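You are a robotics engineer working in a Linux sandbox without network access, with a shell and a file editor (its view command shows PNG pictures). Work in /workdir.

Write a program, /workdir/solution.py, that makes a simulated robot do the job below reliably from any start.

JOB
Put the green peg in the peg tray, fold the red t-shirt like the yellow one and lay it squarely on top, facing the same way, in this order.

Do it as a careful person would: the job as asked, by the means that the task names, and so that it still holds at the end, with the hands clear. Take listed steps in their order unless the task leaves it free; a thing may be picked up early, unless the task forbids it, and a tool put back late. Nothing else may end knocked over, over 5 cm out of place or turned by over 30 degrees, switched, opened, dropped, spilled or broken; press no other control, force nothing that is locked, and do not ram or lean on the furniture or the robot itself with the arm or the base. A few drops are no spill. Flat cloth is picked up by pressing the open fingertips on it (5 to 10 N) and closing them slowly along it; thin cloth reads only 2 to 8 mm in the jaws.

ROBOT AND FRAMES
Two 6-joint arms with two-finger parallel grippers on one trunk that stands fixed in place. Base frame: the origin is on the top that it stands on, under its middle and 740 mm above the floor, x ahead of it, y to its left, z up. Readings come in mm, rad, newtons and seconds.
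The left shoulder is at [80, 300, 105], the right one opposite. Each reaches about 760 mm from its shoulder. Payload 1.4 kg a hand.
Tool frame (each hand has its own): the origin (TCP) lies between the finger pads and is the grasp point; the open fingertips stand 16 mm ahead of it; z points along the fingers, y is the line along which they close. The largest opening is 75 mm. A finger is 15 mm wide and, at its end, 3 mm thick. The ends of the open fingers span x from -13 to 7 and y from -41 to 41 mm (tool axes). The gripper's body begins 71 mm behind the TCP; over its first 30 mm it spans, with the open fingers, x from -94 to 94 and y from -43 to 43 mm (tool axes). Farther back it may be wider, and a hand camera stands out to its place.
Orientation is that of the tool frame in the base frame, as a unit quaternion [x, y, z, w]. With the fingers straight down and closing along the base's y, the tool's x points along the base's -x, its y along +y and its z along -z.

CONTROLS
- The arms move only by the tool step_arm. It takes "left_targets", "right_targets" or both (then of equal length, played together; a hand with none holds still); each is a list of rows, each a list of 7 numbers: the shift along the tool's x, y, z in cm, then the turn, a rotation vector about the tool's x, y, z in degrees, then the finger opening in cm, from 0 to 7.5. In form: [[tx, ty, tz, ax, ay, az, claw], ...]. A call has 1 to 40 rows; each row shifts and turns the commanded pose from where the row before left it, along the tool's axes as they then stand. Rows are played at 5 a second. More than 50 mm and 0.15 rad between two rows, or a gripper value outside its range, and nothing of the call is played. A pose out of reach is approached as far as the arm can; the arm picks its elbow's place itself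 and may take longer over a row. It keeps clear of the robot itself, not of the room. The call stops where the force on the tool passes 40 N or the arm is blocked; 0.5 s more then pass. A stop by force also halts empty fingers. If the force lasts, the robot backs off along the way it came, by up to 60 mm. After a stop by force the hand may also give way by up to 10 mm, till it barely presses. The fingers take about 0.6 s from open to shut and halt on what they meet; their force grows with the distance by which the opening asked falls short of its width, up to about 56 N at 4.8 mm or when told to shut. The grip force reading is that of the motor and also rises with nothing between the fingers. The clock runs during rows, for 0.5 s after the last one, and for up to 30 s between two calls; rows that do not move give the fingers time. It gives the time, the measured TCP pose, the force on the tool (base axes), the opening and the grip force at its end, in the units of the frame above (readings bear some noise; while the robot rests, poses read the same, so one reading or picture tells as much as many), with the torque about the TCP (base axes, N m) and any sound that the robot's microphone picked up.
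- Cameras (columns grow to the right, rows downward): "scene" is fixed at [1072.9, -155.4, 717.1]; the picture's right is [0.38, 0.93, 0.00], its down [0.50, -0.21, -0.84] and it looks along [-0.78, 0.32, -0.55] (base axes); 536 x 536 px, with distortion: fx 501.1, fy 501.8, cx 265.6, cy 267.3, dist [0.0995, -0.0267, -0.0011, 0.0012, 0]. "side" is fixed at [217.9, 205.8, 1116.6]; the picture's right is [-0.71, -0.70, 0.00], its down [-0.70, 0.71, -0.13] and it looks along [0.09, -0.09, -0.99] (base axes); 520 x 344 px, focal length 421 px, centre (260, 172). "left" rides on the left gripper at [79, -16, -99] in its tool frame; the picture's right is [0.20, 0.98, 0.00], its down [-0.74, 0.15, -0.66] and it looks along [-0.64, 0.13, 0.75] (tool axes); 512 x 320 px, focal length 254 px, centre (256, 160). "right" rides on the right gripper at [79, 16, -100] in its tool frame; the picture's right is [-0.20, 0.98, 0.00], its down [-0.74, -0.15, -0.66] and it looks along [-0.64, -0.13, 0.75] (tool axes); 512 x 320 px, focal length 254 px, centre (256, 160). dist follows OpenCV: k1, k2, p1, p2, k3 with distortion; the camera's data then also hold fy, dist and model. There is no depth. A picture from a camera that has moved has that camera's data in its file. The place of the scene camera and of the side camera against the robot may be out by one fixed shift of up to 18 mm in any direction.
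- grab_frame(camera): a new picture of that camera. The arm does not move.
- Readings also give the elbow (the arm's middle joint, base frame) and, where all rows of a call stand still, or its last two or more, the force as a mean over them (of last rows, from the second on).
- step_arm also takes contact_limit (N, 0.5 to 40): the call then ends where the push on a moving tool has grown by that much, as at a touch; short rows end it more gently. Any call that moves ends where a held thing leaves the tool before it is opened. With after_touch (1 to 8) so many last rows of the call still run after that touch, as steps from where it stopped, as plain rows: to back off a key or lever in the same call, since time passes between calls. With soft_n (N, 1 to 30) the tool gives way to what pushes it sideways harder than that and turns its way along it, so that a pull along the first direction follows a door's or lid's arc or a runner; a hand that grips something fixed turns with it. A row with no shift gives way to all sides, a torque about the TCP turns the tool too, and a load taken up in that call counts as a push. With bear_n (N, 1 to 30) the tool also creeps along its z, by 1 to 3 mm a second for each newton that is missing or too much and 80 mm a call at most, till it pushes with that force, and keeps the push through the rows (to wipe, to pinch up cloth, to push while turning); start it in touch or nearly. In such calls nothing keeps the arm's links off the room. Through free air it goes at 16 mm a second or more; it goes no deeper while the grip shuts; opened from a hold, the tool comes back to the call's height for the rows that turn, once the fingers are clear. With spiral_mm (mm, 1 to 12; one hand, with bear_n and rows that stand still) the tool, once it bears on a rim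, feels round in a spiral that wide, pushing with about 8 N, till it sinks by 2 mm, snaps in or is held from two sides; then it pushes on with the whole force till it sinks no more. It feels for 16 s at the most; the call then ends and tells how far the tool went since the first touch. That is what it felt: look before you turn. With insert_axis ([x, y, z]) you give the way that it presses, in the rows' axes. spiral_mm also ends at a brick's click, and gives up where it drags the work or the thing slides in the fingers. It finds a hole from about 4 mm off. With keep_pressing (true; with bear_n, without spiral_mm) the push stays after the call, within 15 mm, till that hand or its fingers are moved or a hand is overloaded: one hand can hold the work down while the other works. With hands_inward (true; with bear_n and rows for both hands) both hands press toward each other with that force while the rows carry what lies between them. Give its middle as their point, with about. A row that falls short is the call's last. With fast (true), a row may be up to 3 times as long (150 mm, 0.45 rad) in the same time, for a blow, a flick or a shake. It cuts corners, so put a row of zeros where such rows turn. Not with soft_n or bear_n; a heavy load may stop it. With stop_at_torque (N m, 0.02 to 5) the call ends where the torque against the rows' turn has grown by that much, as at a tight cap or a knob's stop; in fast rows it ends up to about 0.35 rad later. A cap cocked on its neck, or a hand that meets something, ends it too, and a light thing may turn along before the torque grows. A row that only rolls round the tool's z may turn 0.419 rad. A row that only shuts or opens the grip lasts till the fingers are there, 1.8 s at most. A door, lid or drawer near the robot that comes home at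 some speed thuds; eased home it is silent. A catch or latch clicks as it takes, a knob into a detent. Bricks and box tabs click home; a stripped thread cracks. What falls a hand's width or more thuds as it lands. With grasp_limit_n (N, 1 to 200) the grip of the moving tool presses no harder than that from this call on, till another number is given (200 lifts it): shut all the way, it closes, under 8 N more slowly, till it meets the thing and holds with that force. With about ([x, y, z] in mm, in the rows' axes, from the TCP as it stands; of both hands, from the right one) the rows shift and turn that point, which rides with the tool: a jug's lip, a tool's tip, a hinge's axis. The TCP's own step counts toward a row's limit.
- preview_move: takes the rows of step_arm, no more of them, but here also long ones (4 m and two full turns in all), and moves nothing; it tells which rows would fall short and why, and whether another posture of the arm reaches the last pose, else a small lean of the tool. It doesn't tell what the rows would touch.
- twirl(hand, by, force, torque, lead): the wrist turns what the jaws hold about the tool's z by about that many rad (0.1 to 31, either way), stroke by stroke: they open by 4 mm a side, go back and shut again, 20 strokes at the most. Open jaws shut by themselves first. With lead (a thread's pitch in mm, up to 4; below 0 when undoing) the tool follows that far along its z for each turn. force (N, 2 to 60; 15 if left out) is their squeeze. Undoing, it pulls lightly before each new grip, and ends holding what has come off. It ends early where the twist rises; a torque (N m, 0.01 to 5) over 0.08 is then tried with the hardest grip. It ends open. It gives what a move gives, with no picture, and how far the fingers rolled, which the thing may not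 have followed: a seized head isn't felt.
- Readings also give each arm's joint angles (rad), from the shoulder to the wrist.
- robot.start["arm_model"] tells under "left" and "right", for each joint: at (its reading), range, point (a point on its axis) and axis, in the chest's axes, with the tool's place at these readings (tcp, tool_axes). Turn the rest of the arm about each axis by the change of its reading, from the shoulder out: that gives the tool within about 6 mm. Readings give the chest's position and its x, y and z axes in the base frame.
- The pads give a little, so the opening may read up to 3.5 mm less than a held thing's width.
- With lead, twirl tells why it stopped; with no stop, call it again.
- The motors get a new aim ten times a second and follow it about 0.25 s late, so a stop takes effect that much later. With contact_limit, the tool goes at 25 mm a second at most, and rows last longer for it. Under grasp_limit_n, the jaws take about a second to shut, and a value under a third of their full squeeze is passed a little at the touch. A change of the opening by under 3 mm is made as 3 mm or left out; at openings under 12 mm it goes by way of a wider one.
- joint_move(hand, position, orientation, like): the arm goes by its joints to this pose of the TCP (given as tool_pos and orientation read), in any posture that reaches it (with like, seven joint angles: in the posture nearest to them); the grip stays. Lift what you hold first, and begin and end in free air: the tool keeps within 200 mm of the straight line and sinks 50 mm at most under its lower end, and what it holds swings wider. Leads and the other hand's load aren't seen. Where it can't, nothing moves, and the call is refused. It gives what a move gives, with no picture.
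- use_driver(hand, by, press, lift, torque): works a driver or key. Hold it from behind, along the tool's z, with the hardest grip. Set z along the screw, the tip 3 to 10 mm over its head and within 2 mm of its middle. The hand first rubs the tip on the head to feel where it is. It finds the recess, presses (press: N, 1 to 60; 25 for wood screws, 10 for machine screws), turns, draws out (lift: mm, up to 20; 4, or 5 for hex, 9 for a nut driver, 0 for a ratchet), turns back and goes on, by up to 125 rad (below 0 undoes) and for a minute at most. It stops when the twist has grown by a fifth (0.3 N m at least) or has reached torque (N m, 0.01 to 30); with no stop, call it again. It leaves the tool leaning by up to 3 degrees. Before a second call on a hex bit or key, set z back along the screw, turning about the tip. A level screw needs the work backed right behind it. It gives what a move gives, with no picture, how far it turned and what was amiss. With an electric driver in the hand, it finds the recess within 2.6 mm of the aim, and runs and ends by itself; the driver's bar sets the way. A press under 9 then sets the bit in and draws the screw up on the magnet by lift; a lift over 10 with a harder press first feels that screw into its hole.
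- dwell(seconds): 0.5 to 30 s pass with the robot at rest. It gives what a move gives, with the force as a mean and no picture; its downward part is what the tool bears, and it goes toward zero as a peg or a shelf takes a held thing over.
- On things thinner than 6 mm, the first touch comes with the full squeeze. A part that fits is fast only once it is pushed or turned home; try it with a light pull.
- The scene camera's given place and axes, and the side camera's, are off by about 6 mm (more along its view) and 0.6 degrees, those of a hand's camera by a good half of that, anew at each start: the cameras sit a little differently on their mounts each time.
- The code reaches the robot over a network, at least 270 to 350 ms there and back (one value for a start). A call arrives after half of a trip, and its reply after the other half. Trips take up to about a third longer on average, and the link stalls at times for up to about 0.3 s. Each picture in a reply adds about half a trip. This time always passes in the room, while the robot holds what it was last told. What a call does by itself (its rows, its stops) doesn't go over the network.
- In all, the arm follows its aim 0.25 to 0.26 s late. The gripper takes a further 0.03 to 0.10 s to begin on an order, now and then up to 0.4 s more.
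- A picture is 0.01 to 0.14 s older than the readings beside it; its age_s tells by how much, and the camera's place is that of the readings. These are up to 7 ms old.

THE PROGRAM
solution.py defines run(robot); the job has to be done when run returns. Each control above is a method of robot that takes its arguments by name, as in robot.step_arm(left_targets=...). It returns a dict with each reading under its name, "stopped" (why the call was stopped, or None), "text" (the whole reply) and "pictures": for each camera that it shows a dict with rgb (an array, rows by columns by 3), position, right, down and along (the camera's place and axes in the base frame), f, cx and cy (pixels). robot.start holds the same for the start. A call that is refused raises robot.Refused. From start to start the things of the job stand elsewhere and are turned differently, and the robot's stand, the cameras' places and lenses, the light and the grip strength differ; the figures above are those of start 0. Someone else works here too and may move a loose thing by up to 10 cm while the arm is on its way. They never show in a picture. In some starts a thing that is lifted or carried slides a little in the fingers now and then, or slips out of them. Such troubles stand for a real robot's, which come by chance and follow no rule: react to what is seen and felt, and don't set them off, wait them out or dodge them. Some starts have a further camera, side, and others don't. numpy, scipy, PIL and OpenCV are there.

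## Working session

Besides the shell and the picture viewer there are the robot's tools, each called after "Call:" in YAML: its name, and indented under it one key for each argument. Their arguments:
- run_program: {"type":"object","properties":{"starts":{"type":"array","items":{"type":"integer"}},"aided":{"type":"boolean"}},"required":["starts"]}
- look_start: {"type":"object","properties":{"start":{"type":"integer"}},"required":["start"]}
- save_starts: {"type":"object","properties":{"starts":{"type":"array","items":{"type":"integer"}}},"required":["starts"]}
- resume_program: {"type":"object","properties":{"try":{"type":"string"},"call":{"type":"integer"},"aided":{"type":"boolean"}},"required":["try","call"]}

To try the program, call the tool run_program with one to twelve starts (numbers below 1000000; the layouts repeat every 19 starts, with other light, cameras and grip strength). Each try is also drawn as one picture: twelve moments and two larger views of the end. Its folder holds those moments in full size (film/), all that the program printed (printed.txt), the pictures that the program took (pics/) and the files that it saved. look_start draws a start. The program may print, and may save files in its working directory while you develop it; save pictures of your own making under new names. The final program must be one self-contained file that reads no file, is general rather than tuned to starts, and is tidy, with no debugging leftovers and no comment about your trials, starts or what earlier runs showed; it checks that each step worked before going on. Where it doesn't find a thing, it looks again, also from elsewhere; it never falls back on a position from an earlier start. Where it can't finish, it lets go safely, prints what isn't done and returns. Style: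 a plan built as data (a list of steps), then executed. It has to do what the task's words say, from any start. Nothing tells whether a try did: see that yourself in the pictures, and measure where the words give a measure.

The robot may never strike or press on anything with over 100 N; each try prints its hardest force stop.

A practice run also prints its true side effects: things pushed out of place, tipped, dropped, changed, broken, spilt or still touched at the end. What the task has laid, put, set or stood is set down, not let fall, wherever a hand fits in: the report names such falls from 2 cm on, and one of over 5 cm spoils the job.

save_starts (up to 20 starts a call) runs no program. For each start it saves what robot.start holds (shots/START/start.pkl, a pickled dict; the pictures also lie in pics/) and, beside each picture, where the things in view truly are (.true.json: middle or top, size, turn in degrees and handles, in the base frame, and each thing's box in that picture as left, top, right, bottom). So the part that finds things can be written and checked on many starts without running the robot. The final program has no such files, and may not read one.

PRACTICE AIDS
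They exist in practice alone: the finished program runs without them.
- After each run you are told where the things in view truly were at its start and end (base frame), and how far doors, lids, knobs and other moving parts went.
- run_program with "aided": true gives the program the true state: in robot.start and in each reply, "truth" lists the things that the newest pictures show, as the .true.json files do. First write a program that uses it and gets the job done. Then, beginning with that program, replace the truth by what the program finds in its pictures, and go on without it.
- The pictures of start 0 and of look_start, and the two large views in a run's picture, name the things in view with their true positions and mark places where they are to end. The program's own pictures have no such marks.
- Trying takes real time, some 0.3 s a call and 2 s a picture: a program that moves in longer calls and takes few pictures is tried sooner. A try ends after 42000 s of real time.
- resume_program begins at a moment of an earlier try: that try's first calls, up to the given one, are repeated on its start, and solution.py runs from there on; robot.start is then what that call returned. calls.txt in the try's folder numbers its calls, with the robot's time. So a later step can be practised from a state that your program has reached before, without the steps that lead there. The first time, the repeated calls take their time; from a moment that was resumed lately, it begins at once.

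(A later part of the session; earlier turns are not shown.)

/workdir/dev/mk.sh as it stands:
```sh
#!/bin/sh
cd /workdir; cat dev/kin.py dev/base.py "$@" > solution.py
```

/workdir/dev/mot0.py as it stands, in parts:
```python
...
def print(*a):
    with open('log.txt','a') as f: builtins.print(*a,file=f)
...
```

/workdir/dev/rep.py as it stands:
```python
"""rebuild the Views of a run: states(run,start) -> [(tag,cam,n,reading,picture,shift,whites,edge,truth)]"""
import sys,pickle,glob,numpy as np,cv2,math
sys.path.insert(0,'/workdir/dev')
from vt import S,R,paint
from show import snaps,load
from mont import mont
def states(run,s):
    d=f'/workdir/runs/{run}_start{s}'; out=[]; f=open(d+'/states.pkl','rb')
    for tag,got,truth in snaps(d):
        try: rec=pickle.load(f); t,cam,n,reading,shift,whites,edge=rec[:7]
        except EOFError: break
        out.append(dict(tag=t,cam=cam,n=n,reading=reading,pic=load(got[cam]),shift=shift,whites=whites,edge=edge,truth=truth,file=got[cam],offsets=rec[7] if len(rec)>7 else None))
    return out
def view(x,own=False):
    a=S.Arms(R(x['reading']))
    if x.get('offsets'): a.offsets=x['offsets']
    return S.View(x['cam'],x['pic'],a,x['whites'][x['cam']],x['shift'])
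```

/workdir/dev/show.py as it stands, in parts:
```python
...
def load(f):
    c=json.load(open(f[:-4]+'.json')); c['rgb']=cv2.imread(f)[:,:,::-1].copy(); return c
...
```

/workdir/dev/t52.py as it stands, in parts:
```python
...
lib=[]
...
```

```bash
cd /workdir; for s in 588 37 18 436; do echo == $s; sed -n '/== open_heap/,$p' runs/058_start$s/log.txt | cut -c1-220; done; python3 - <<'E'
from PIL import Image
import glob
rows=[]
for s in (588,37,18,436):
    fs=sorted(glob.glob(f'/workdir/runs/058_start{s}/film/*.png'))
    print(s,[f.split('/')[-1] for f in fs], Image.open(fs[0]).size)
E
```

```text
== 588
== open_heap call 21
[53.1s real 192] open_heap rows 32  
     right at [ 247.1 -175.    48. ] err [ 3.8 -1.7  5. ] jerr [ 0.1 -0.8  0.3 -0.9 -1.1  0.7] tilt 2 open 54.1 F [0.6 0.4 2.6]
     left at [ 467.1 -158.    46.9] err [ 0.2 -0.6  3.9] jerr [-0.3 -0.6  0.2 -0.1  0.7  0.4] tilt 1 open 54.1 F [ 0.  -0.3  2.1]
   miss right [ 243.3 -173.3    1. ] -> [ 2.  -5.9  0. ]
   miss left [ 466.9 -157.4    1. ] -> [-7.8 -5.9  0. ]
   pinch {'right': (array([ 243.3, -173.3,    1. ]), -176), 'left': (array([ 466.9, -157.4,    1. ]), -86)} misses {'left': array([-7.8, -5.9,  0. ]), 'right': array([ 2. , -5.9,  0. ])}
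[55.6s real 294] open_heap rows 3  
     right at [ 247.8 -174.9   34.1] err [2.4 4.2 3.1] jerr [ 0.1 -0.4 -0.3 -0.3  0.9 -0.2] tilt 2 open 54.1 F [-0.6  0.2  1.4]
     left at [ 455.7 -164.4   31.1] err [-3.4 -1.1  0.1] jerr [-0.   0.  -0.2  0.4 -1.1  0. ] tilt 3 open 54.1 F [-0.8  1.   1.1]
[56.9s real 350] open_heap rows 2  
     right at [ 246.8 -179.8   24.2] err [ 1.5 -0.6  3.2] jerr [ 0.  -0.4 -0.1 -0.2 -0.4  0.6] tilt 1 open 54.1 F [0.  0.5 1.9]
     left at [ 461.2 -163.9   25.5] err [ 2.1 -0.6  4.5] jerr [-0.1 -0.3 -0.5  0.4  0.8 -0.4] tilt 1 open 54.1 F [0.  0.5 1.9]
[59.7s real 541] open_heap rows 10  
     right at [ 259.  -175.6    4.4] err [21.1  1.9 22.6] jerr [-0.2 -2.3 -1.5 -1.8 -0.8 -0.7] tilt 4 open 4.6 F [ 1.   2.6 12.1]
     left at [ 458.8 -161.7    0.9] err [ 6.9 -5.7 17.7] jerr [ 0.  -2.  -1.1  0.5  1.1 -0.2] tilt 1 open 7.6 F [-0.9 -0.2 12. ]
   pinched [4.6, 7.6] deeper [0, 0]
[68.5s real 1224] open_heap rows 30  
TRIAL [([315, -50, 9], 6.9), ([80, -104, 11], 4.3)] hem [[379, -253, 8], [339, -395, 4]] sleeves [[85, -317, 13], [314, -62, 8]] neck [76, -95, 1]
     right at [  80.  -103.9   10.8] err [11.   0.9  0.8] jerr [-0.4 -0.1 -0.2 -1.8 -1.   0.2] tilt 8 open 4.3 F [-0.8 -3.4 -0.6]
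     left at [314.7 -50.1   9.3] err [-10.4   0.9  -0.7] jerr [-0.6 -0.1 -0.1  0.8 -2.5  0.1] tilt 3 open 6.9 F [ 1.8 -2.9 -0.6]
[71.2s real 1345] open_heap rows 7  
     right at [  82.1 -112.5  118.3] err [ 6.3 -1.6 -1. ] jerr [-0.7 -0.2  0.4 -1.3 -0.4 -0.8] tilt 1 open 50.2 F [-0.2 -0.2 -2.3]
     left at [330.3 -55.4 125.9] err [ 5.  -4.4  5.9] jerr [ 0.3 -1.1 -0.2 -1.1  1.  -0.1] tilt 3 open 49.8 F [-0.1 -0.6 -1.6]
[77.1s real 1365] open_heap rows 25  
     left at [476.3 305.9 239.4] err [-1.2 -0.5  6.4] jerr [ 0.3 -0.8 -0.5  0.1 -0.6  1. ] tilt 47 open 49.8 F [ 0.6  0.1 -1.6]
     right at [-130.5 -533.4  249.7] err [4.9 3.7 4.1] jerr [ 0.2 -0.6 -0.4  0.6  1.4  0.1] tilt 46 open 50.2 F [ 1.6 -1.1  3.7]
   truth [[379, -253, 8], [339, -395, 4], [84, -317, 11], [313, -63, 4]] neck [86, -88, 2] open 0.6 top 46.0
   done? open_heap True
TRIAL end hem [[379, -253, 8], [339, -395, 4]] sleeves [[84, -317, 11], [313, -63, 4]] open 0.6 area 88524
== 37
== open_heap call 20
[51.0s real 175] open_heap rows 30  
     right at [ 246.9 -177.    42.9] err [-0.1 -0.6 -0.1] jerr [ 0.3 -0.3  0.6 -0.6 -0.9  0.8] tilt 1 open 53.9 F [1.1 0.2 2.5]
     left at [ 459.6 -149.    41.9] err [-7.   0.1 -1.1] jerr [-0.1 -0.3  0.3  0.5 -1.7  0.2] tilt 2 open 53.9 F [ 0.9 -0.5  0.7]
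   miss right [ 247.  -176.4    1. ] -> [ 2.  -3.9  0. ]
   miss left [ 466.6 -149.2    1. ] -> [-13.6  -1.9   0. ]
   pinch {'right': (array([ 247. , -176.4,    1. ]), -173), 'left': (array([ 466.6, -149.2,    1. ]), -83)} misses {'left': array([-13.6,  -1.9,   0. ]), 'right': array([ 2. , -3.9,  0. ])}
[53.3s real 261] open_heap rows 2  
     right at [ 252.2 -176.5   34.4] err [3.2 3.8 3.4] jerr [ 0.  -0.4 -0.3 -0.5  0.9  0. ] tilt 2 open 53.9 F [0.  1.5 2.2]
     left at [ 450.9 -155.3   33. ] err [-2.1 -4.3  2. ] jerr [-0.1 -0.5  0.2 -0.7 -1.   0.2] tilt 3 open 53.9 F [0.8 0.2 1.8]
[54.5s real 319] open_heap rows 2  
     right at [ 253.4 -181.1   26.4] err [ 4.3 -0.8  5.4] jerr [-0.1 -0.5 -0.4 -0.2 -0.3 -0.7] tilt 1 open 53.9 F [-0.6  0.8  2.8]
     left at [ 455.4 -151.6   25.1] err [ 2.5 -0.6  4.1] jerr [-0.  -0.4 -0.2  0.1  0.6 -0. ] tilt 2 open 53.9 F [0.6 1.  2.5]
[57.4s real 500] open_heap rows 10  
     right at [ 260.9 -174.9    5.1] err [19.7  3.9 23.5] jerr [ 0.3 -2.3 -1.5 -1.5 -1.1 -0.3] tilt 3 open 4.6 F [-0.7  1.9 11.5]
     left at [ 453.2 -160.5    1.5] err [  7.1 -16.4  17.5] jerr [-0.1 -1.8 -1.4 -1.2 -0.2  0.2] tilt 4 open 5.2 F [-0.9  0.   9.5]
   pinched [4.6, 5.2] deeper [0, 0]
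[66.4s real 1171] open_heap rows 29  
TRIAL [([313, -53, 11], 4.6), ([87, -104, 11], 3.8)] hem [[443, -283, 4], [198, -410, -78]] sleeves [[101, -296, 22], [321, -61, 11]] neck [86, -95, 1]
     right at [  87.1 -104.2   11.5] err [11.   0.3  1.5] jerr [ 0.1 -0.7  0.4 -2.5 -2.1  1. ] tilt 5 open 3.8 F [ 1.4 -3.9  0.7]
     left at [313.  -53.2  10.8] err [-10.3  -4.    0.8] jerr [-0.4 -0.4 -0.3  0.2 -2.9  0.7] tilt 3 open 4.6 F [ 2.  -4.   0.6]
[69.1s real 1306] open_heap rows 7  
     right at [  86.8 -112.2  118.7] err [ 5.3 -3.1 -0.8] jerr [-0.7 -0.2  0.5 -1.  -0.6 -0.9] tilt 1 open 50.2 F [ 0.5 -0.4 -2.2]
     left at [327.8 -52.6 126.3] err [ 4.4 -3.4  6.3] jerr [ 0.1 -1.2 -0.2 -0.8  1.1 -0. ] tilt 2 open 50.2 F [ 0.3 -0.2 -1.9]
[75.0s real 1329] open_heap rows 25  
     left at [474.9 301.9 239.7] err [-2.5 -4.5  6.7] jerr [ 0.2 -1.5 -0.2  0.4 -1.2  0.8] tilt 47 open 50.2 F [ 1.2  0.3 -1.3]
     right at [-134.  -534.9  248.8] err [1.5 2.2 3.2] jerr [-0.1 -0.7 -0.1  0.1  0.7 -0.1] tilt 46 open 50.2 F [ 1.9 -0.4  3.3]
   truth [[443, -283, 4], [197, -402, -80], [102, -297, 22], [321, -51, 3]] neck [91, -88, 2] open 0.68 top 33.0
   done? open_heap True
TRIAL end hem [[443, -283, 4], [197, -402, -80]] sleeves [[102, -297, 22], [321, -51, 3]] open 0.68 area 98627
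== 18
== open_heap call 20
[50.7s real 169] open_heap rows 30  
     right at [ 246.9 -178.1   44.8] err [ 1.9 -2.3  1.8] jerr [ 0.1 -0.1 -0.1 -0.2 -1.1  0.7] tilt 1 open 54.0 F [0.6 1.1 2. ]
     left at [ 461.6 -152.    40.7] err [-8.5 -0.6 -2.3] jerr [-0.3  0.1  0.1  0.7 -1.8  0.4] tilt 2 open 54.0 F [0.3 0.6 2.5]
   miss right [ 245.  -175.8    1. ] -> [ 2.  -5.8  0. ]
   miss left [ 470.1 -151.5    1. ] -> [-13.6  -5.9   0. ]
   pinch {'right': (array([ 245. , -175.8,    1. ]), -174), 'left': (array([ 470.1, -151.5,    1. ]), -84)} misses {'left': array([-13.6,  -5.9,   0. ]), 'right': array([ 2. , -5.8,  0. ])}
[53.0s real 253] open_heap rows 2  
     right at [ 248.7 -179.4   30. ] err [ 1.7  2.2 -1. ] jerr [-0.2 -0.5  0.8 -1.2  1.  -0.5] tilt 2 open 54.0 F [-0.2  1.2  1.9]
     left at [ 458.9 -157.9   32.4] err [ 2.3 -0.6  1.4] jerr [-0.2 -0.1  0.  -0.3  1.   0.2] tilt 1 open 54.0 F [0.3 1.1 2.5]
[56.2s real 455] open_heap rows 11  
     right at [ 258.1 -176.8    5.6] err [18.8  3.3 23.8] jerr [ 0.2 -2.4 -1.6 -1.4 -1.   1. ] tilt 3 open 4.3 F [ 0.7  1.1 10.2]
     left at [ 457.6 -166.6   -0. ] err [  8.2 -16.4  16.4] jerr [ 0.1 -2.2 -0.5 -2.3 -0.3  0.7] tilt 3 open 6.7 F [-1.  -0.9 11.2]
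   pinched [4.3, 6.7] deeper [0, 0]
[64.7s real 1064] open_heap rows 29  
TRIAL [([315, -50, 8], 6.2), ([86, -105, 14], 3.6)] hem [[369, -269, 9], [324, -395, -9]] sleeves [[74, -306, 1], [324, -57, 5]] neck [86, -94, 3]
     right at [  85.7 -105.1   14.3] err [14.1 -0.1  4.3] jerr [-0.5 -0.7 -0.4 -1.8 -1.6  0.1] tilt 7 open 3.6 F [ 0.4 -3.3  1.2]
     left at [315.1 -50.3   8.4] err [-9.   0.4 -1.6] jerr [ 0.2 -0.3  0.2  0.3 -3.   0.9] tilt 3 open 6.2 F [ 2.  -3.9 -0.2]
[67.4s real 1205] open_heap rows 7  
     right at [  84.5 -112.4  118.7] err [ 6.7 -1.8 -0.7] jerr [-0.7 -0.2  0.4 -1.3 -0.5 -0.8] tilt 1 open 50.4 F [ 0.1  1.2 -1.4]
     left at [327.3 -54.2 121.3] err [ 3.1 -3.5  1.3] jerr [-0.3 -0.7  0.5 -1.4  1.2 -0.2] tilt 2 open 49.7 F [ 1.3  1.1 -2.9]
[73.2s real 1227] open_heap rows 25  
     left at [479.2 302.4 235.1] err [ 1.8 -3.9  2.1] jerr [-0.1 -0.3 -0.1 -0.  -1.5  1. ] tilt 46 open 49.7 F [ 0.7 -0.8 -3.2]
     right at [-131.2 -534.9  249.5] err [4.2 2.2 3.9] jerr [-0.1 -0.8 -0.  -0.1  1.6 -0.1] tilt 46 open 50.4 F [ 1.7 -0.3  4.4]
   truth [[369, -269, 9], [325, -395, -9], [74, -305, 1], [323, -54, 1]] neck [78, -90, 2] open 0.61 top 36.0
   done? open_heap True
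TRIAL end hem [[369, -269, 9], [325, -395, -9]] sleeves [[74, -305, 1], [323, -54, 1]] open 0.61 area 89650
== 436
== open_heap call 34
[79.6s real 276] open_heap rows 31  
     right at [ 247.3 -178.8   45. ] err [2.1 0.2 2. ] jerr [ 0.4 -0.6  0.6 -1.1 -1.1  1. ] tilt 1 open 54.1 F [1.3 0.5 2.6]
     left at [ 462.2 -152.8   39.9] err [-0.   1.5 -3.1] jerr [-0.2  0.2  0.5 -0.2  0.7  0.6] tilt 1 open 54.1 F [1.  0.3 2.2]
   miss right [ 245.2 -179.     1. ] -> [6.  1.9 0. ]
   miss left [ 462.3 -154.3    1. ] -> [-7.8  4.1  0. ]
   pinch {'right': (array([ 245.2, -179. ,    1. ]), -174), 'left': (array([ 462.3, -154.3,    1. ]), -84)} misses {'left': array([-7.8,  4.1,  0. ]), 'right': array([6. , 1.9, 0. ])}
[81.9s real 373] open_heap rows 2  
     right at [ 250.2 -172.    29.7] err [-1.   5.1 -1.3] jerr [ 0.3 -0.3  0.7 -0.7  0.9 -0.3] tilt 2 open 54.1 F [-4.2 -5.1 -1.3]
     left at [ 451.7 -151.7   28.8] err [-2.8 -1.4 -2.2] jerr [-0.2  0.3 -0.  -0.  -0.5  0.1] tilt 4 open 54.1 F [ 4.9 -3.2  1.1]
[83.3s real 438] open_heap rows 3  
     right at [ 252.7 -177.4   21.5] err [ 1.5 -0.3  0.5] jerr [ 0.1 -0.4  0.6 -0.9 -0.4  0.5] tilt 1 open 54.1 F [-0.6  1.1  1.8]
     left at [ 456.6 -147.7   19.4] err [ 2.2  2.6 -1.6] jerr [ 0.1 -0.1  0.7 -0.6  0.8 -0.1] tilt 2 open 54.1 F [ 0.2 -0.2  3.2]
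[86.1s real 632] open_heap rows 10  
     right at [ 265.3 -173.2    5. ] err [21.9  2.5 23.5] jerr [-0.  -2.3 -1.5 -1.9 -1.  -0.4] tilt 4 open 6.9 F [-1.2  0.2 11.6]
     left at [ 456.4 -160.4    1.3] err [  8.6 -17.1  17.2] jerr [-0.2 -1.8 -1.3 -1.6  0.3  0.3] tilt 4 open 5.8 F [-1.4 -1.3 11. ]
   pinched [6.9, 5.8] deeper [0, 0]
[94.7s real 1260] open_heap rows 29  
TRIAL [([313, -47, 8], 4.6), ([90, -101, 12], 3.9)] hem [[437, -279, 3], [197, -410, -80]] sleeves [[93, -298, 24], [318, -54, 7]] neck [87, -91, 7]
     right at [  90.3 -101.2   11.7] err [14.5 -0.8  1.7] jerr [-0.4 -0.6  0.2 -2.7 -2.2  0.8] tilt 6 open 3.9 F [ 1.5 -3.3  2.4]
     left at [313.4 -46.5   8.4] err [-9.  -1.  -1.6] jerr [-0.3  0.2 -0.2  0.4 -2.5  0.7] tilt 3 open 4.6 F [ 2.  -2.9  0.8]
[97.2s real 1352] open_heap rows 6  
     right at [  84.5 -104.7  116.7] err [ 2.6  0.5 -2.7] jerr [ 0.1 -0.3  0.9 -1.4 -0.5 -0.3] tilt 1 open 50.1 F [ 0.  -1.1 -0.6]
     left at [327.6 -51.5 119.2] err [ 5.2 -6.  -0.8] jerr [ 0.2 -0.3  0.6 -2.2  1.1 -0.2] tilt 2 open 49.9 F [ 0.5  0.6 -1.5]
[103.1s real 1378] open_heap rows 25  
     left at [473.6 301.8 230. ] err [-3.8 -4.6 -3. ] jerr [ 0.3 -1.   0.9  0.5 -1.1  0.3] tilt 45 open 49.9 F [ 0.9 -1.2 -2.7]
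     right at [-133.  -536.   249.3] err [2.4 1.  3.7] jerr [-0.1 -0.8  0.2 -0.4  0.9  0.3] tilt 46 open 50.1 F [ 2.1 -0.5  4. ]
   truth [[437, -279, 3], [196, -407, -82], [92, -296, 25], [319, -42, 1]] neck [82, -83, 5] open 0.69 top 51.0
   done? open_heap True
TRIAL end hem [[437, -279, 3], [196, -407, -82]] sleeves [[92, -296, 25], [319, -42, 1]] open 0.69 area 99212
588 ['00_0s.png', '01_6s.png', '02_13s.png', '03_21s.png', '04_29s.png', '05_34s.png', '06_41s.png', '07_53s.png', '08_60s.png', '09_69s.png', '10_77s.png', '11_78s.png'] (640, 400)
37 ['00_0s.png', '01_6s.png', '02_13s.png', '03_21s.png', '04_28s.png', '05_33s.png', '06_39s.png', '07_51s.png', '08_57s.png', '09_67s.png', '10_75s.png', '11_76s.png'] (640, 400)
18 ['00_0s.png', '01_6s.png', '02_13s.png', '03_21s.png', '04_27s.png', '05_34s.png', '06_39s.png', '07_51s.png', '08_56s.png', '09_65s.png', '10_73s.png', '11_74s.png'] (640, 400)
436 ['00_0s.png', '01_13s.png', '02_14s.png', '03_29s.png', '04_44s.png', '05_45s.png', '06_57s.png', '07_64s.png', '08_80s.png', '09_92s.png', '10_95s.png', '11_104s.png'] (640, 400)
```

```bash
cd /workdir; cat src/1_kin.py | sed -n 1,215p; cat dev/fake2.py; cat dev/seq2.py
```

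```text
"""Put the green peg in its tray, then fold the red t-shirt and lay it on the pile.

Lengths are in mm.  All places are in the table's frame: the base frame turned so that ALONG runs
along the table's front edge, toward the pile, and INWARD away from that edge.  A hand's place is
that of its fingertips.
"""
import contextlib
import itertools
import math
import re
from collections import namedtuple

import cv2
import numpy as np
from scipy import ndimage
from scipy.spatial.transform import Rotation

# ---------------------------------------------------------------------------------- geometry

ALONG, INWARD, UP = np.eye(3)
FLAT = np.array([1.0, 1.0, 0.0])


def at(x, y, z=0.0):
    return np.array([x, y, z], float)


def length(vector):
    return float(np.linalg.norm(vector))


def unit(vector):
    return vector / max(length(vector), 1e-9)


def toward(angle):
    return at(math.cos(angle), math.sin(angle))


def bearing(vector):
    return math.atan2(vector[1], vector[0])


def left_of(vector):
    return at(-vector[1], vector[0])


def turned(angle):
    return np.column_stack([toward(angle), left_of(toward(angle)), UP])


def wrapped(angle, period=2 * math.pi):
    return (angle + period / 2) % period - period / 2


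# -------------------------------------------------------------------------------- kinematics

HANDS = ("left", "right")
MOUNT_ANGLE = math.pi / 4
TO_TABLE = turned(-MOUNT_ANGLE)
FOOT = {"left": TO_TABLE @ at(60, 300), "right": TO_TABLE @ at(60, -300)}
POLE = unit(TO_TABLE @ at(-0.28, 0, 1))
TIP = at(-3, 0, 16)
SHOULDER_OUT, SHOULDER_UP, UPPER_ARM, FOREARM, FOREARM_BEND = 20.0, 105.0, 264.0, 252.2, 0.2402
WRIST, HAND, CRANK = 74.0, 166.3 + TIP[2], 44.0 + TIP[0]
LOW = np.array([-2.5 - MOUNT_ANGLE, -1.53, 0.30, -1.535, -1.535, -2.059])
HIGH = np.array([2.5 - MOUNT_ANGLE, 2.05, 3.05, 1.535, 1.535, 2.059])
SPARE = np.array([0.1, 0.1, 0.1, 0.1, 0.1, 0.06])
PARKED = {"left": np.array([0.55, -0.55, 1.9, 1.0, 0, 0]), "right": np.array([-1.45, -0.45, 1.8, 1.0, 0, 0])}
OVER_FLOOR = {"left": np.array([-1.7, 0.98, 0.75, 1.05, 0.7, 1.8]), "right": np.array([-0.9, 0.35, 1.35, 1.35, 0, 0])}

# Balls that cover a hand (tool axes) and, after them, the links behind it.
HAND_BALLS = np.array([[79, 0, -99], [30, 0, -120], [-44, 0, -105], [-70, 0, -88], [-20, 0, -45], [-44, 0, -166]]) - TIP
RADII = np.array([24, 18, 50, 40, 28, 45, 40, 48, 40, 42, 45, 55, 45.0])


def leeway(point):
    """How far a place on the table lies beyond the room that the robot keeps around its pole and its foot plates."""
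    ahead, aside, _ = TO_TABLE.T @ point
    return min(math.hypot(ahead, aside) - 120, math.hypot(ahead - 60, max(0, abs(abs(aside) - 300) - 65)) - 88)


def chain(hand, joints):
    """Fingertip places, tool axes and covering balls for rows of (pan, shoulder, elbow, pitch, yaw, roll)."""
    pan, lift, bend, pitch, yaw, roll = np.atleast_2d(joints).T[:, :, None]
    out, side = np.cos(pan) * ALONG + np.sin(pan) * INWARD, np.cos(pan) * INWARD - np.sin(pan) * ALONG

    def ray(angle):
        return np.sin(angle) * out + np.cos(angle) * UP

    shoulder = FOOT[hand] + SHOULDER_UP * UP + SHOULDER_OUT * out
    elbow = shoulder + UPPER_ARM * ray(lift)
    wrist = elbow + FOREARM * ray(lift + bend - FOREARM_BEND)
    link, belly = ray(lift + bend + pitch), ray(lift + bend + pitch + math.pi / 2)
    knuckle = wrist + WRIST * link
    z, flank = np.cos(yaw) * link + np.sin(yaw) * side, np.cos(yaw) * side - np.sin(yaw) * link
    x, y = np.cos(roll) * belly + np.sin(roll) * flank, np.cos(roll) * flank - np.sin(roll) * belly
    tips, axes = knuckle + HAND * z + CRANK * x, np.stack([x, y, z], 2)
    links = [knuckle - 55 * belly, wrist, wrist - 35 * belly, (2 * wrist + elbow) / 3, (wrist + 2 * elbow) / 3,
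             elbow, (elbow + shoulder) / 2]
    balls = np.concatenate([tips[:, None] + np.einsum("nij,kj->nki", axes, HAND_BALLS), np.stack(links, 1)], 1)
    return tips, axes, balls


def pose_of(hand, joints):
    tips, axes, _ = chain(hand, joints)
    return tips[0], axes[0]


def reach_with(hand, tip, wrists):
    """Joints that bring the fingertips to tip with each row of (slope, yaw, roll), and the spans they need."""
    slope, yaw, roll = wrists.T
    ahead = WRIST + HAND * np.cos(yaw) - CRANK * np.sin(roll) * np.sin(yaw)
    aside = HAND * np.sin(yaw) + CRANK * np.sin(roll) * np.cos(yaw)
    offset = (tip - FOOT[hand]) * FLAT
    swing = np.arcsin(np.clip(aside / max(length(offset), 1.0), -0.99, 0.99))
    out = length(offset) * np.cos(swing) - SHOULDER_OUT - ahead * np.sin(slope) - CRANK * np.cos(roll) * np.cos(slope)
    up = tip[2] - SHOULDER_UP - ahead * np.cos(slope) + CRANK * np.cos(roll) * np.sin(slope)
    span = np.hypot(out, up)
    cosine = np.clip((span ** 2 - UPPER_ARM ** 2 - FOREARM ** 2) / (2 * UPPER_ARM * FOREARM), -0.999, 0.9999)
    bend = np.arccos(cosine) + FOREARM_BEND
    lift = np.arctan2(out, up) - np.arctan2(FOREARM * np.sqrt(1 - cosine ** 2), UPPER_ARM + FOREARM * cosine)
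    return np.stack([bearing(offset) - swing, lift, bend, slope - lift - bend, yaw, roll], 1), span


def joints_for(hand, tip, axes):
    x, _, z = axes.T
    out = unit((tip - HAND * z - CRANK * x - FOOT[hand]) * FLAT)
    slope = wrapped(math.atan2(z @ out, z[2]) - 2.5) + 2.5
    belly = math.cos(slope) * out - math.sin(slope) * UP
    yaw = math.asin(np.clip(z @ left_of(out), -1, 1))
    roll = math.atan2(x @ np.cross(z, belly), x @ belly)
    return reach_with(hand, tip, np.array([[slope, yaw, roll]]))[0][0]


# A hand's goal: where its fingertips go, and wishes (line in the tool, its direction, weight) for its attitude.
Goal = namedtuple("Goal", "tip wishes")
CLOSING, FINGERS = np.eye(3)[1:]


def gripping(tip, closing, pointing=-UP):
    """The goal with the fingers pointing that way and both fingertips level on the line of closing."""
    return Goal(tip, [(CLOSING, closing, at(4, 4, 30)), (FINGERS, unit(pointing), 2.0)])


def excess(values, softness):
    """The values' positive parts, with the kink at zero rounded off."""
    return softness * np.logaddexp(0, values / softness)


class Planner:
    """Finds postures that meet the hands' goals, clear of the robot itself and of the boxes on the table.

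    Postures hold the joints' true angles: their readings plus the arm's offsets.
    """

    def __init__(self):
        self.boxes, self.offsets = [], {hand: np.zeros(6) for hand in HANDS}

    def strain(self, hand, goal, wrists):
        """How far each candidate wrist misses the wishes, the joint ranges and the room it needs; and its balls."""
        joints, span = reach_with(hand, goal.tip, wrists)
        readings = joints - self.offsets[hand]
        axes, balls = chain(hand, joints)[1], chain(hand, readings)[2]
        terms = [weight * (axes @ line - direction) for line, direction, weight in goal.wishes]
        terms.append(0.6 * excess(span - 499, 1.2)[:, None])
        terms.append(60 * excess(np.maximum(LOW + SPARE - readings, readings - HIGH + SPARE), 0.008))
        girth = np.interp(balls[:, :, 2], (130, 190), (78, 62))
        overlaps = [RADII + 5 - balls[:, :, 2], RADII + girth - np.linalg.norm(np.cross(balls, POLE), axis=2)]
        for other, foot in FOOT.items():
            count = 6 if other == hand else 9
            overlaps.append(RADII[:count] + 82 - np.linalg.norm((balls[:, :count] - foot) * FLAT, axis=2))
        for box in self.boxes:
            local = (balls[:, :9] - box.centre * FLAT) @ turned(box.angle)
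            outside = np.abs(local) - at(*np.divide(box.size, 2), box.centre[2])
            overlaps.append(RADII[:9] + 5 - np.linalg.norm(np.maximum(0, outside), axis=2))
        return np.concatenate(terms + [0.3 * excess(overlap, 1.2) for overlap in overlaps], 1), balls

    def solve(self, goals, start, idle=None, keep=0.25):
        """The posture near start that best meets the hands' goals, and its remaining strain."""
        first = np.concatenate([[start[hand][1:4].sum(), *start[hand][4:]] for hand in goals])
        count = len(first)
        resting = [chain(hand, joints - self.offsets[hand])[2] for hand, joints in (idle or {}).items()]

        def residuals(wrists):
            terms, bodies = [keep * (wrists - first)], list(resting)
            for index, (hand, goal) in enumerate(goals.items()):
                term, balls = self.strain(hand, goal, wrists[:, 3 * index:3 * index + 3])
                terms.append(term)
                bodies.append(balls)
            if len(bodies) == 2:
                gaps = np.linalg.norm(bodies[0][:, :, None] - bodies[1][:, None], axis=3) - RADII[:, None] - RADII
                terms.append(0.15 * excess(34 - gaps, 2.0).reshape(len(wrists), -1))
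            return np.concatenate(terms, 1)

        wrists, probes = first, np.vstack([np.zeros(count), 1e-5 * np.eye(count)])
        for _ in range(40):
            rows = residuals(wrists + probes)
            slopes = (rows[1:] - rows[0]) / 1e-5
            steps = [np.linalg.solve(slopes @ slopes.T + damping * np.eye(count), slopes @ rows[0]) for damping in (0.3, 10, 300)]
            trials = np.array([wrists] + [wrists - part * step * min(1, 0.3 / (np.abs(step).max() + 1e-9))
                                          for step in steps for part in (1, 0.4, 0.1)])
            costs = (residuals(trials) ** 2).sum(1)
            wrists = trials[costs.argmin()]
            if costs.min() > costs[0] - 1e-3:
                break
        posture = {hand: reach_with(hand, goal.tip, wrists[None, 3 * index:3 * index + 3])[0][0]
                   for index, (hand, goal) in enumerate(goals.items())}
        return posture, float((residuals(wrists[None])[0, count:] ** 2).sum())

    def solve_afresh(self, hand, goal):
        """One arm's best joints for a goal, from whichever way round the wrist gets there."""
        slope = 2.9 - max(0.0, goal.tip[2] - 100) / 250
        seeds = reach_with(hand, goal.tip, np.array([[slope, 0, roll] for roll in (-1.4, 0, 1.4)]))[0]
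        return min((self.solve({hand: goal}, {hand: seed}, keep=0.02) for seed in seeds), key=lambda found: found[1])[0][hand]
"""dry run: kinematic stand-in with drawn maps. python3 dev/fake2.py [-v] starts"""
import sys,pickle,json,glob,os,numpy as np,importlib.util,time,math,cv2
from scipy.spatial.transform import Rotation as Rot
sys.path.insert(0,'/workdir/dev')
from col import truth
def loadsol():
    spec=importlib.util.spec_from_file_location('sol','/workdir/solution.py'); S=importlib.util.module_from_spec(spec); spec.loader.exec_module(S); return S
HALF=[(0,15),(60,-5),(148,35),(243,115),(190,198),(148,178),(148,413)]
def shirt(stage,job,f):
    if stage=='heap': return None
    e=job.edge
    def st(pts,o,deg):
        up=S.toward(math.radians(deg)); return [S.at(*o)-t*up+s*S.left_of(up) for s,t in pts]
    other=[(-s,t) for s,t in HALF[::-1]]
    d=f.d; b=f.b; deg=-15 if e>-350 else -8
    hb=S.at(b-15,e+335)+413*S.toward(math.radians(deg))-148*S.left_of(S.toward(math.radians(deg)))
    B=st([(225,140),(190,198),(148,178),(148,413)]+other[:-1],hb[:2]+S.at(0,min(305,-45-e)-312)[:2],deg)
    if stage=='open_heap': return [(65+d,-100),(370+d,-28),(372+d,-80),(345+d,-92),(470+d,-280),(300+d,-420),(150+d,-420),(80+d,-280),(0+d,-280)]
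    if stage=='spread': return B
    if stage=='fold_in_half': return st([(0,15),(60,-5),(148,35),(190,20),(200,120),(148,178),(148,214),(-148,214),(-148,178),(-200,120),(-190,20),(-148,35),(-60,-5)],(300,job.middle[1]),0)
    return f.pile+S.corners_of((180,219))@S.turned(0.05)[:,:2].T
THICK=dict(left=3 if '-thin' in sys.argv else 5,right=3 if '-thin2' in sys.argv else 5)
class Fake:
    class Refused(Exception): pass
    def __init__(s,n):
        s.start=pickle.load(open(f'/workdir/shots/{n}/start.pkl','rb')); s.T=truth(n)
        s.start['truth']=list(s.T.values()); s.r=dict(s.start); s.r['text']=''; s.warn={}
    def say(s,*a):
        key=(S.DBG['tag'],a[0],a[1])
        if key not in s.warn: s.warn[key]=1; S.log('WARN',S.DBG['tag'],*a)
    def step_arm(s,**k):
        r=dict(s.r); P={}
        for h in S.HANDS:
            if h+'_targets' in k:
                p=np.array(r[h+'_tool_pos']);R=Rot.from_quat(r[h+'_orientation']).as_matrix(); rows=k[h+'_targets']; assert 0<len(rows)<=40; P[h]=[]
                for row in rows:
                    m=3 if k.get('fast') else 1
                    assert np.linalg.norm(row[:3])<=5*m and np.radians(np.linalg.norm(row[3:6]))<=0.15*m and 0<=row[6]<=7.5,row
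                    p=p+R@np.array(row[:3])*10; R=R@Rot.from_rotvec(np.radians(row[3:6])).as_matrix()
                    A=S.TO_TABLE@R; tip=S.TO_TABLE@p+A@S.TIP; q=S.joints_for(h,tip,A); P[h].append(q); t,_,b=S.chain(h,q); b=b[0]
                    if min((q-S.LOW).min(),(S.HIGH-q).min())<0.012 or S.length(t[0]-tip)>1: s.say('LIMIT',h,tip,np.degrees(q))
                    c=(np.linalg.norm(np.cross(b,S.POLE),axis=1)-S.RADII).min()
                    if c<52: s.say('POLE',h,tip,round(c))
                    if S.length((tip-S.FOOT[h])[:2])<195 and tip[2]<200: s.say('OWN',h,tip)
                r[h+'_tool_pos']=p.tolist(); r[h+'_orientation']=Rot.from_matrix(R).as_quat().tolist(); r[h+'_opening']=max(16 if S.DBG['tag']=='put_peg' else THICK[h],row[6]*10)
        for h in S.HANDS:
            if h not in P:
                A=S.TO_TABLE@Rot.from_quat(r[h+'_orientation']).as_matrix(); P[h]=[S.joints_for(h,S.TO_TABLE@r[h+'_tool_pos']+A@S.TIP,A)]*len(rows)
        a,b=(S.chain(h,np.array(P[h]))[2] for h in S.HANDS); G=np.linalg.norm(a[:,:,None]-b[:,None],axis=3)-S.RADII[:,None]-S.RADII; c=G.min(); i=np.unravel_index(G.argmin(),G.shape)
        if c<24: s.say('CLOSE',S.DBG['n'],round(c),'row,ballL,ballR',[int(x) for x in i],'of',len(rows),[S.chain(h,P[h][i[0]])[0][0] for h in S.HANDS])
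        r['clock']+=0.85+0.2*len(rows); s.r=r; return r
    def grab_frame(s,camera): return s.start
    def dwell(s,seconds): return s.r
def patch(f):
    def draw(pts):
        m=np.full(S.GRID_SHAPE,-1,np.float32); cv2.fillPoly(m,[S.cell_of(np.array([S.at(*p[:2]) for p in pts]))],1); return m
    def rect(n):
        t=f.T[n]; return S.TO_TABLE@t['centre']+S.corners_of(t['size'][:2])@S.turned(math.radians(t['yaw']-45))[:,:2].T
    f.stage='heap'
    def mp(job,colours,height,views=None):
        c=colours[0]
        if c=='red':
            pts=shirt(f.stage,job,f)
            if pts is None:
                t=f.T['red t-shirt']; oc=np.array(t['own_corners']); A=S.unit((S.TO_TABLE@(oc[3]-oc[2]))*S.FLAT)
                pts=[S.TO_TABLE@t['centre']+a*A+b*S.left_of(A) for a,b in [(-154,35),(-90,-60),(-20,-110),(50,-50),(117,0),(112,30),(0,90),(-100,75)]]
        elif c=='blue': pts=[(0,0),(1,0),(1,1)]
        elif c=='yellow' and hasattr(f,'pile'): pts=f.pile+S.corners_of((176,216))@S.turned(0.05)[:,:2].T
        elif c=='green' and hasattr(f,'peg'): pts=f.peg
        else: pts=rect({'green':'green peg','brown':'peg tray','yellow':'folded yellow t-shirt'}[c])
        return np.where(S.GRID[...,1]<job.edge,np.float32(-1),draw(pts))
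    S.Bench.map=mp
    def drawn(job,r,goal,*a): f.pile=goal*S.FLAT
    def pushed(job,r): f.pile=job.home.centre*S.FLAT
    def released(job,r,*a):
        f.stage=S.DBG['tag']
        if f.stage=='open_heap': f.d=np.clip(job.room()-280,200,230)-215; f.b=np.clip(job.room()-420,100,130)
    def pegged(job,r): f.peg=job.tray.centre+S.corners_of((100,16))@S.turned(job.tray.angle)[:,:2].T
    S.wrap(S.Job,'draw_pile',drawn); S.wrap(S.Job,'push_pile',pushed); S.wrap(S.Bench,'release',released); S.wrap(S.Job,'take_peg',pegged)
    S.Bench.blindness=lambda job,c: c=='scene'
    vm=S.View.map
    S.View.map=lambda v,c,h: draw(f.pile[:2]+S.corners_of((186,226))) if c==['yellow','blue'] else vm(v,c,h)
    S.View.collar=lambda v,near,up,reach:(0*near,0.5)
    S.View.front_edge=lambda v: -332. if (S.TO_TABLE@f.T['folded yellow t-shirt']['centre'])[1]>-190 else -382.
if __name__=='__main__':
    os.makedirs('/tmp/fk',exist_ok=True); os.chdir('/tmp/fk')
    for n in [int(a) for a in sys.argv[1:] if a.isdigit()]:
        for x in glob.glob('*'): os.remove(x)
        S=loadsol(); t=time.time(); f=Fake(n); patch(f); S.run(f); print('start',n,'cpu',round(time.time()-t,1),'clock',round(f.r['clock'],1))
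        print(''.join(l[:200].rstrip()+'\n' for l in open('log.txt') if '-v' in sys.argv or not l.startswith(('     ','   truth','   box','   again','   miss','   pinch','[','==','VAR'))),end='')
"""python3 dev/seq2.py RUN K: overview after the K-th two-hand pinch, all starts"""
import sys,os,pickle; sys.path.insert(0,'/workdir/dev')
from rep import *
run,K=sys.argv[1],int(sys.argv[2])
base=pickle.load(open('/workdir/shots/0/start.pkl','rb')); arms=S.Arms(R(base)); arms.posture=lambda hands=S.HANDS: S.PARKED
ims=[]
for d in sorted(glob.glob(f'/workdir/runs/{run}_start*'),key=lambda d:int(d.split('start')[1])):
    fs=sorted(glob.glob(d+'/pics/*.png')); cam=os.environ.get('CAM') or fs[-1].split('_')[-1][:-4]
    rs=[i for i,f in enumerate(fs) if f.endswith('right.png')][2:]
    if len(rs)<K: continue
    f=[f for f in fs[rs[K-1]:] if f.endswith(cam+'.png')][0]
    v=S.View(cam,load(f),arms)
    Y,X=np.meshgrid(np.arange(40,-460,-1.),np.arange(-20,580,1.),indexing='ij')
    im=cv2.remap(v.picture['rgb'][:,:,::-1].copy(),v.pixels(np.dstack([X,Y,X*0+4])),None,cv2.INTER_CUBIC)
    im=np.uint8(np.clip(im*(215/np.percentile(im,90)),0,255)); cv2.putText(im,d.split('start')[1],(5,25),0,0.8,(0,0,0),2); ims.append(cv2.resize(im,None,None,0.8,0.8,cv2.INTER_AREA))
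cv2.imwrite(f'/workdir/dev/o{K}.png',mont(ims,4))
```

```bash
cd /workdir; python3 - <<'E'
import pickle
L=pickle.load(open('dev/lib.pkl','rb'))
print(type(L), len(L))
k=list(L.items())[:3] if isinstance(L,dict) else L[:3]
for x in k: print(str(x)[:600])
E
grep -l lib.pkl dev/*.py; ls runs | cut -c1-3 | sort | uniq -c | tr '\n' ' '; for r in 042 043 057; do ls runs/${r}_*/ -d | head -1 | xargs ls; done
```

```text
<class 'list'> 328
{'s': '400', 'i': 4, 'outline': array([[ 270.        , -263.33333333,    0.        ],
       [ 269.0513167 , -263.01710557,    0.        ],
       [ 268.1026334 , -262.7008778 ,    0.        ],
       ...,
       [ 272.88389132, -264.        ,    0.        ],
       [ 271.88984963, -263.96328321,    0.        ],
       [ 270.94116634, -263.64705545,    0.        ]], shape=(941, 3)), 'area': 20699.36577443208, 'im': array([255, 216, 255, ..., 127, 255, 217], shape=(46306,), dtype=uint8), 'edge': -382, 'dark': np.int64(52519), 'ext': np.float64(265.84213620264757)}
{'s': '400', 'i': 5, 'outline': array([[ 126.66666667, -381.33333333,    0.        ],
       [ 125.95955989, -380.62622655,    0.        ],
       [ 125.26988566, -379.90482849,    0.        ],
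       ...,
       [ 128.58499515, -382.        ,    0.        ],
       [ 127.62880838, -381.81440419,    0.        ],
       [ 126.73438119, -381.36719059,    0.        ]], shape=(1292, 3)), 'area': 89601.58338692723, 'im': array([255, 216, 255, ...,  63, 255, 217], shape=(47765,), dtype=uint8), 'edge': -382, 'dark': np.int64(21776), 'ext': np.float64(378.0)}
{'s': '400', 'i': 6, 'outline': array([[ 130.        , -381.33333333,    0.        ],
       [ 129.16794971, -380.77863314,    0.        ],
       [ 128.33589941, -380.22393294,    0.        ],
       ...,
       [ 132.74230402, -382.        ,    0.        ],
       [ 131.75552813, -381.91850938,    0.        ],
       [ 130.80684483, -381.60228161,    0.        ]], shape=(1863, 3)), 'area': 52463.48492821341, 'im': array([255, 216, 255, ...,   1, 255, 217], shape=(48471,), dtype=uint8), 'edge': -382, 'dark': np.int64(50094), 'ext': np.float64(368.0)}
dev/t52.py
dev/t53.py
      1 002       4 003      10 004       9 005       3 006      12 009      12 010      12 011      12 012      12 013      12 014      12 015      12 016      12 018      12 019      12 020      12 021      12 022      12 024      12 025      12 026       8 027       1 028       1 029       1 030      12 031      12 032      12 033      12 034      12 035       5 036       4 037      12 038       6 039       6 040      12 041      12 042      12 043       1 044       1 045       1 046       6 047       8 048       4 049       8 054       5 055       8 056      12 057       8 058 calls.txt
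film.png
printed.txt
solution.py
calls.txt
film.png
printed.txt
solution.py
calls.txt
film
film.png
pics
printed.txt
solution.py
```

```bash
cd /workdir; cat dev/t52.py | head -40; python3 - <<'E'
import pickle,cv2,numpy as np,collections
L=pickle.load(open('/workdir/dev/lib.pkl','rb'))
by=collections.defaultdict(list)
for e in L: by[e['s']].append(e)
print(len(by))
for s,es in list(by.items())[:70]: print(s,int(s)%19,[(e['i'],round(e['area']/1000)) for e in es])
print(cv2.imdecode(L[1]['im'],1).shape)
E
```

```text
"""library of film frames: which show the spread / halved shirt unoccluded"""
import sys,pickle,os; sys.path.insert(0,'/workdir/dev')
from rep import *
lib=[]
for run in sorted(glob.glob('/workdir/runs/03[248]_*')+glob.glob('/workdir/runs/04[23]_*')):
    s=run.split('start')[1]
    if not os.path.exists(f'/workdir/shots/{s}'): continue
    st=pickle.load(open(f'/workdir/shots/{s}/start.pkl','rb')); arms=S.Arms(R(st)); arms.posture=lambda hands=S.HANDS: S.PARKED
    arms.pose=lambda h:S.pose_of(h,S.PARKED[h])
    film=cv2.imread(run+'/film.png')[:,:,::-1]
    edge=-332 if int(s)%19 in (3,4,5,6,8,11,13) else -382
    for i in range(4,10):
        t=film[200*(i//4):200*(i//4)+200,320*(i%4)+60:320*(i%4)+260]
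        pic=dict(st['pictures']['scene'],rgb=cv2.resize(t,st['pictures']['scene']['rgb'].shape[1::-1],interpolation=cv2.INTER_LANCZOS4))
        v=S.View('scene',pic,arms); f=v.map(['red'],3); f=np.where(S.GRID[...,1]<edge,np.float32(-1),f)
        o=S.blobs(f,8000)
        if not o: continue
        Y,X=np.meshgrid(np.arange(40,-440,-1.),np.arange(0,600,1.),indexing='ij')
        im=cv2.remap(pic['rgb'][:,:,::-1].copy(),v.pixels(np.dstack([X,Y,X*0+4])),None,cv2.INTER_CUBIC)
        dark=(cv2.cvtColor(im,cv2.COLOR_BGR2HSV)[40:380,50:520,2]<0.42*np.percentile(im.max(2),90))&(im.max(2)[40:380,50:520]>0)
        im=np.uint8(np.clip(im*(215/np.percentile(im,90)),0,255))
        lib.append(dict(s=s,i=i,outline=o[0],area=cv2.contourArea(np.float32(o[0][:,:2])),im=cv2.imencode('.jpg',im)[1],edge=edge,dark=dark.sum(),ext=np.ptp(o[0][:,0])))
pickle.dump(lib,open('/workdir/dev/lib.pkl','wb'))
print([(x['s'],x['i'],round(x['area']/1000),round(x['ext']),x['dark']) for x in lib if x['ext']>400 and x['area']>95000])
60
400 1 [(4, 21), (5, 90), (6, 52), (7, 74), (8, 64), (9, 37)]
401 2 [(4, 100), (6, 125), (7, 69), (8, 32), (9, 33)]
402 3 [(4, 105), (6, 74), (7, 58), (8, 58), (9, 23)]
403 4 [(4, 95), (6, 118), (7, 68), (8, 20), (9, 48)]
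404 5 [(4, 107), (6, 126), (7, 70), (8, 19), (9, 41)]
405 6 [(4, 106), (5, 54), (6, 127), (7, 69), (8, 56), (9, 68)]
406 7 [(4, 108), (6, 134), (7, 68), (8, 21), (9, 43)]
407 8 [(4, 97), (6, 117), (7, 62), (8, 62), (9, 30)]
408 9 [(4, 106), (5, 18), (6, 131), (7, 63), (8, 56), (9, 18)]
409 10 [(4, 115), (5, 65), (6, 131), (7, 195), (8, 36), (9, 29)]
410 11 [(4, 100), (5, 10), (6, 87), (7, 63), (8, 63), (9, 28)]
411 12 [(4, 94), (6, 121), (7, 63), (8, 28), (9, 32)]
497 3 [(4, 113), (5, 50), (6, 128), (7, 77), (8, 61), (9, 28)]
499 5 [(4, 69), (6, 83), (7, 12), (8, 54), (9, 53)]
502 8 [(4, 28), (5, 100), (7, 97), (8, 61), (9, 29)]
505 11 [(4, 78), (6, 57), (7, 49), (8, 49), (9, 22)]
507 13 [(4, 98), (6, 111), (7, 63), (8, 33), (9, 37)]
508 14 [(4, 102), (6, 126), (7, 71), (8, 23), (9, 38)]
509 15 [(4, 27), (5, 99), (6, 45), (7, 82), (8, 59), (9, 63)]
510 16 [(4, 103), (6, 129), (7, 68), (8, 19), (9, 45)]
511 17 [(4, 35), (6, 47), (7, 129), (8, 41), (9, 20)]
512 18 [(4, 103), (6, 125), (7, 72), (8, 36), (9, 29)]
513 0 [(5, 37), (6, 115), (7, 94), (8, 24), (9, 37)]
521 8 [(4, 25), (5, 94), (7, 92), (8, 49), (9, 30)]
551 0 [(4, 111), (5, 67), (6, 135), (7, 216), (8, 26), (9, 39)]
552 1 [(4, 107), (6, 131), (7, 74), (8, 16), (9, 44)]
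553 2 [(4, 105), (5, 63), (6, 122), (7, 100), (8, 25), (9, 45)]
554 3 [(4, 110), (5, 25), (6, 133), (7, 67), (8, 39), (9, 150)]
555 4 [(4, 100), (5, 46), (6, 123), (7, 102), (8, 43), (9, 31)]
556 5 [(4, 104), (6, 126), (7, 70), (8, 19), (9, 45)]
557 6 [(5, 69), (6, 124), (7, 92), (8, 36), (9, 41)]
558 7 [(4, 109), (5, 67), (6, 127), (7, 68), (8, 14), (9, 66)]
559 8 [(4, 96), (6, 87), (7, 69), (8, 69), (9, 28)]
560 9 [(4, 112), (5, 28), (6, 120), (7, 65), (8, 64), (9, 92)]
561 10 [(4, 108), (5, 79), (6, 125), (7, 65), (8, 63), (9, 30)]
562 11 [(4, 34), (5, 29), (6, 66), (7, 129), (8, 65), (9, 30)]
563 12 [(4, 29), (5, 109), (6, 8), (7, 63), (8, 56), (9, 68)]
564 13 [(4, 95), (5, 53), (6, 125), (7, 84), (8, 20), (9, 41)]
565 14 [(5, 36), (6, 115), (7, 71), (8, 53), (9, 21)]
566 15 [(4, 41), (5, 115), (6, 55), (7, 91), (8, 68), (9, 77)]
567 16 [(4, 109), (5, 9), (6, 126), (7, 71), (8, 55), (9, 34)]
568 17 [(5, 92), (7, 27), (8, 58), (9, 61)]
569 18 [(4, 114), (5, 64), (6, 107), (7, 77), (8, 76), (9, 39)]
570 0 [(5, 70), (6, 115), (7, 80), (8, 62), (9, 31)]
571 1 [(4, 101), (6, 113), (7, 73), (8, 29), (9, 35)]
572 2 [(5, 58), (6, 128), (7, 85), (8, 17), (9, 42)]
573 3 [(4, 107), (6, 124), (7, 64), (8, 48), (9, 28)]
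574 4 [(4, 35), (5, 87), (7, 117), (8, 35), (9, 29)]
575 5 [(4, 97), (5, 58), (6, 118), (7, 102), (8, 48), (9, 22)]
576 6 [(4, 111), (5, 15), (6, 123), (7, 69), (8, 70), (9, 27)]
577 7 [(4, 109), (5, 40), (6, 133), (7, 71), (8, 35), (9, 71)]
578 8 [(4, 89), (6, 82), (7, 63), (8, 63), (9, 22)]
579 9 [(4, 104), (5, 56), (6, 127), (7, 62), (8, 25), (9, 31)]
580 10 [(4, 38), (5, 38), (6, 32), (7, 52), (8, 84), (9, 55)]
581 11 [(4, 104), (6, 89), (7, 61), (8, 61), (9, 27)]
582 12 [(4, 115), (5, 58), (6, 130), (7, 78), (8, 79), (9, 40)]
583 13 [(4, 59), (5, 116), (6, 55), (7, 14), (8, 42), (9, 52)]
584 14 [(4, 99), (5, 55), (6, 121), (7, 67), (8, 30), (9, 66)]
585 15 [(4, 16), (5, 91), (6, 95), (7, 67), (8, 63), (9, 58)]
586 16 [(5, 64), (6, 123), (7, 87), (8, 23), (9, 63)]
(480, 600, 3)
```

Call:
save_starts:
  starts: [18,37,588,1918,1937,1956,1975,1994,2013,2032,2051,2070]

```text
shots/18: start.pkl, pics/000_scene.true.json, pics/000_right.true.json, pics/000_left.true.json, pics/000_side.true.json
shots/37: start.pkl, pics/000_scene.true.json, pics/000_right.true.json, pics/000_left.true.json, pics/000_side.true.json
shots/588: start.pkl, pics/000_scene.true.json, pics/000_right.true.json, pics/000_left.true.json, pics/000_side.true.json
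shots/1918: start.pkl, pics/000_scene.true.json, pics/000_right.true.json, pics/000_left.true.json, pics/000_side.true.json
shots/1937: start.pkl, pics/000_scene.true.json, pics/000_right.true.json, pics/000_left.true.json, pics/000_side.true.json
shots/1956: start.pkl, pics/000_scene.true.json, pics/000_right.true.json, pics/000_left.true.json, pics/000_side.true.json
shots/1975: start.pkl, pics/000_scene.true.json, pics/000_right.true.json, pics/000_left.true.json, pics/000_side.true.json
shots/1994: start.pkl, pics/000_scene.true.json, pics/000_right.true.json, pics/000_left.true.json, pics/000_side.true.json
shots/2013: start.pkl, pics/000_scene.true.json, pics/000_right.true.json, pics/000_left.true.json, pics/000_side.true.json
shots/2032: start.pkl, pics/000_scene.true.json, pics/000_right.true.json, pics/000_left.true.json, pics/000_side.true.json
shots/2051: start.pkl, pics/000_scene.true.json, pics/000_right.true.json, pics/000_left.true.json, pics/000_side.true.json
shots/2070: start.pkl, pics/000_scene.true.json, pics/000_right.true.json, pics/000_left.true.json, pics/000_side.true.json
```

```bash
cd /workdir; cat src/mk.sh; python3 - <<'E'
import pickle,cv2,numpy as np,collections,sys
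sys.path.insert(0,'/workdir/dev')
L=pickle.load(open('/workdir/dev/lib.pkl','rb'))
ims=[]
for e in sorted(L,key=lambda e:(int(e['s'])%19,e['s'])):
    if e['i'] in(4,5) and 84000<e['area']<117000:
        im=cv2.imdecode(e['im'],1); cv2.putText(im,f"{e['s']} L{int(e['s'])%19}",(5,40),0,1.4,(255,255,255),3); ims.append(cv2.resize(im,None,None,0.4,0.4,cv2.INTER_AREA))
print(len(ims))
while len(ims)%8: ims.append(ims[0]*0)
cv2.imwrite('/workdir/dev/o0.png',np.vstack([np.hstack(ims[i:i+8]) for i in range(0,len(ims),8)]))
E
```

```text
#!/bin/sh
cd /workdir; cat src/[0-9]_*.py "$@" > solution.py
49
```

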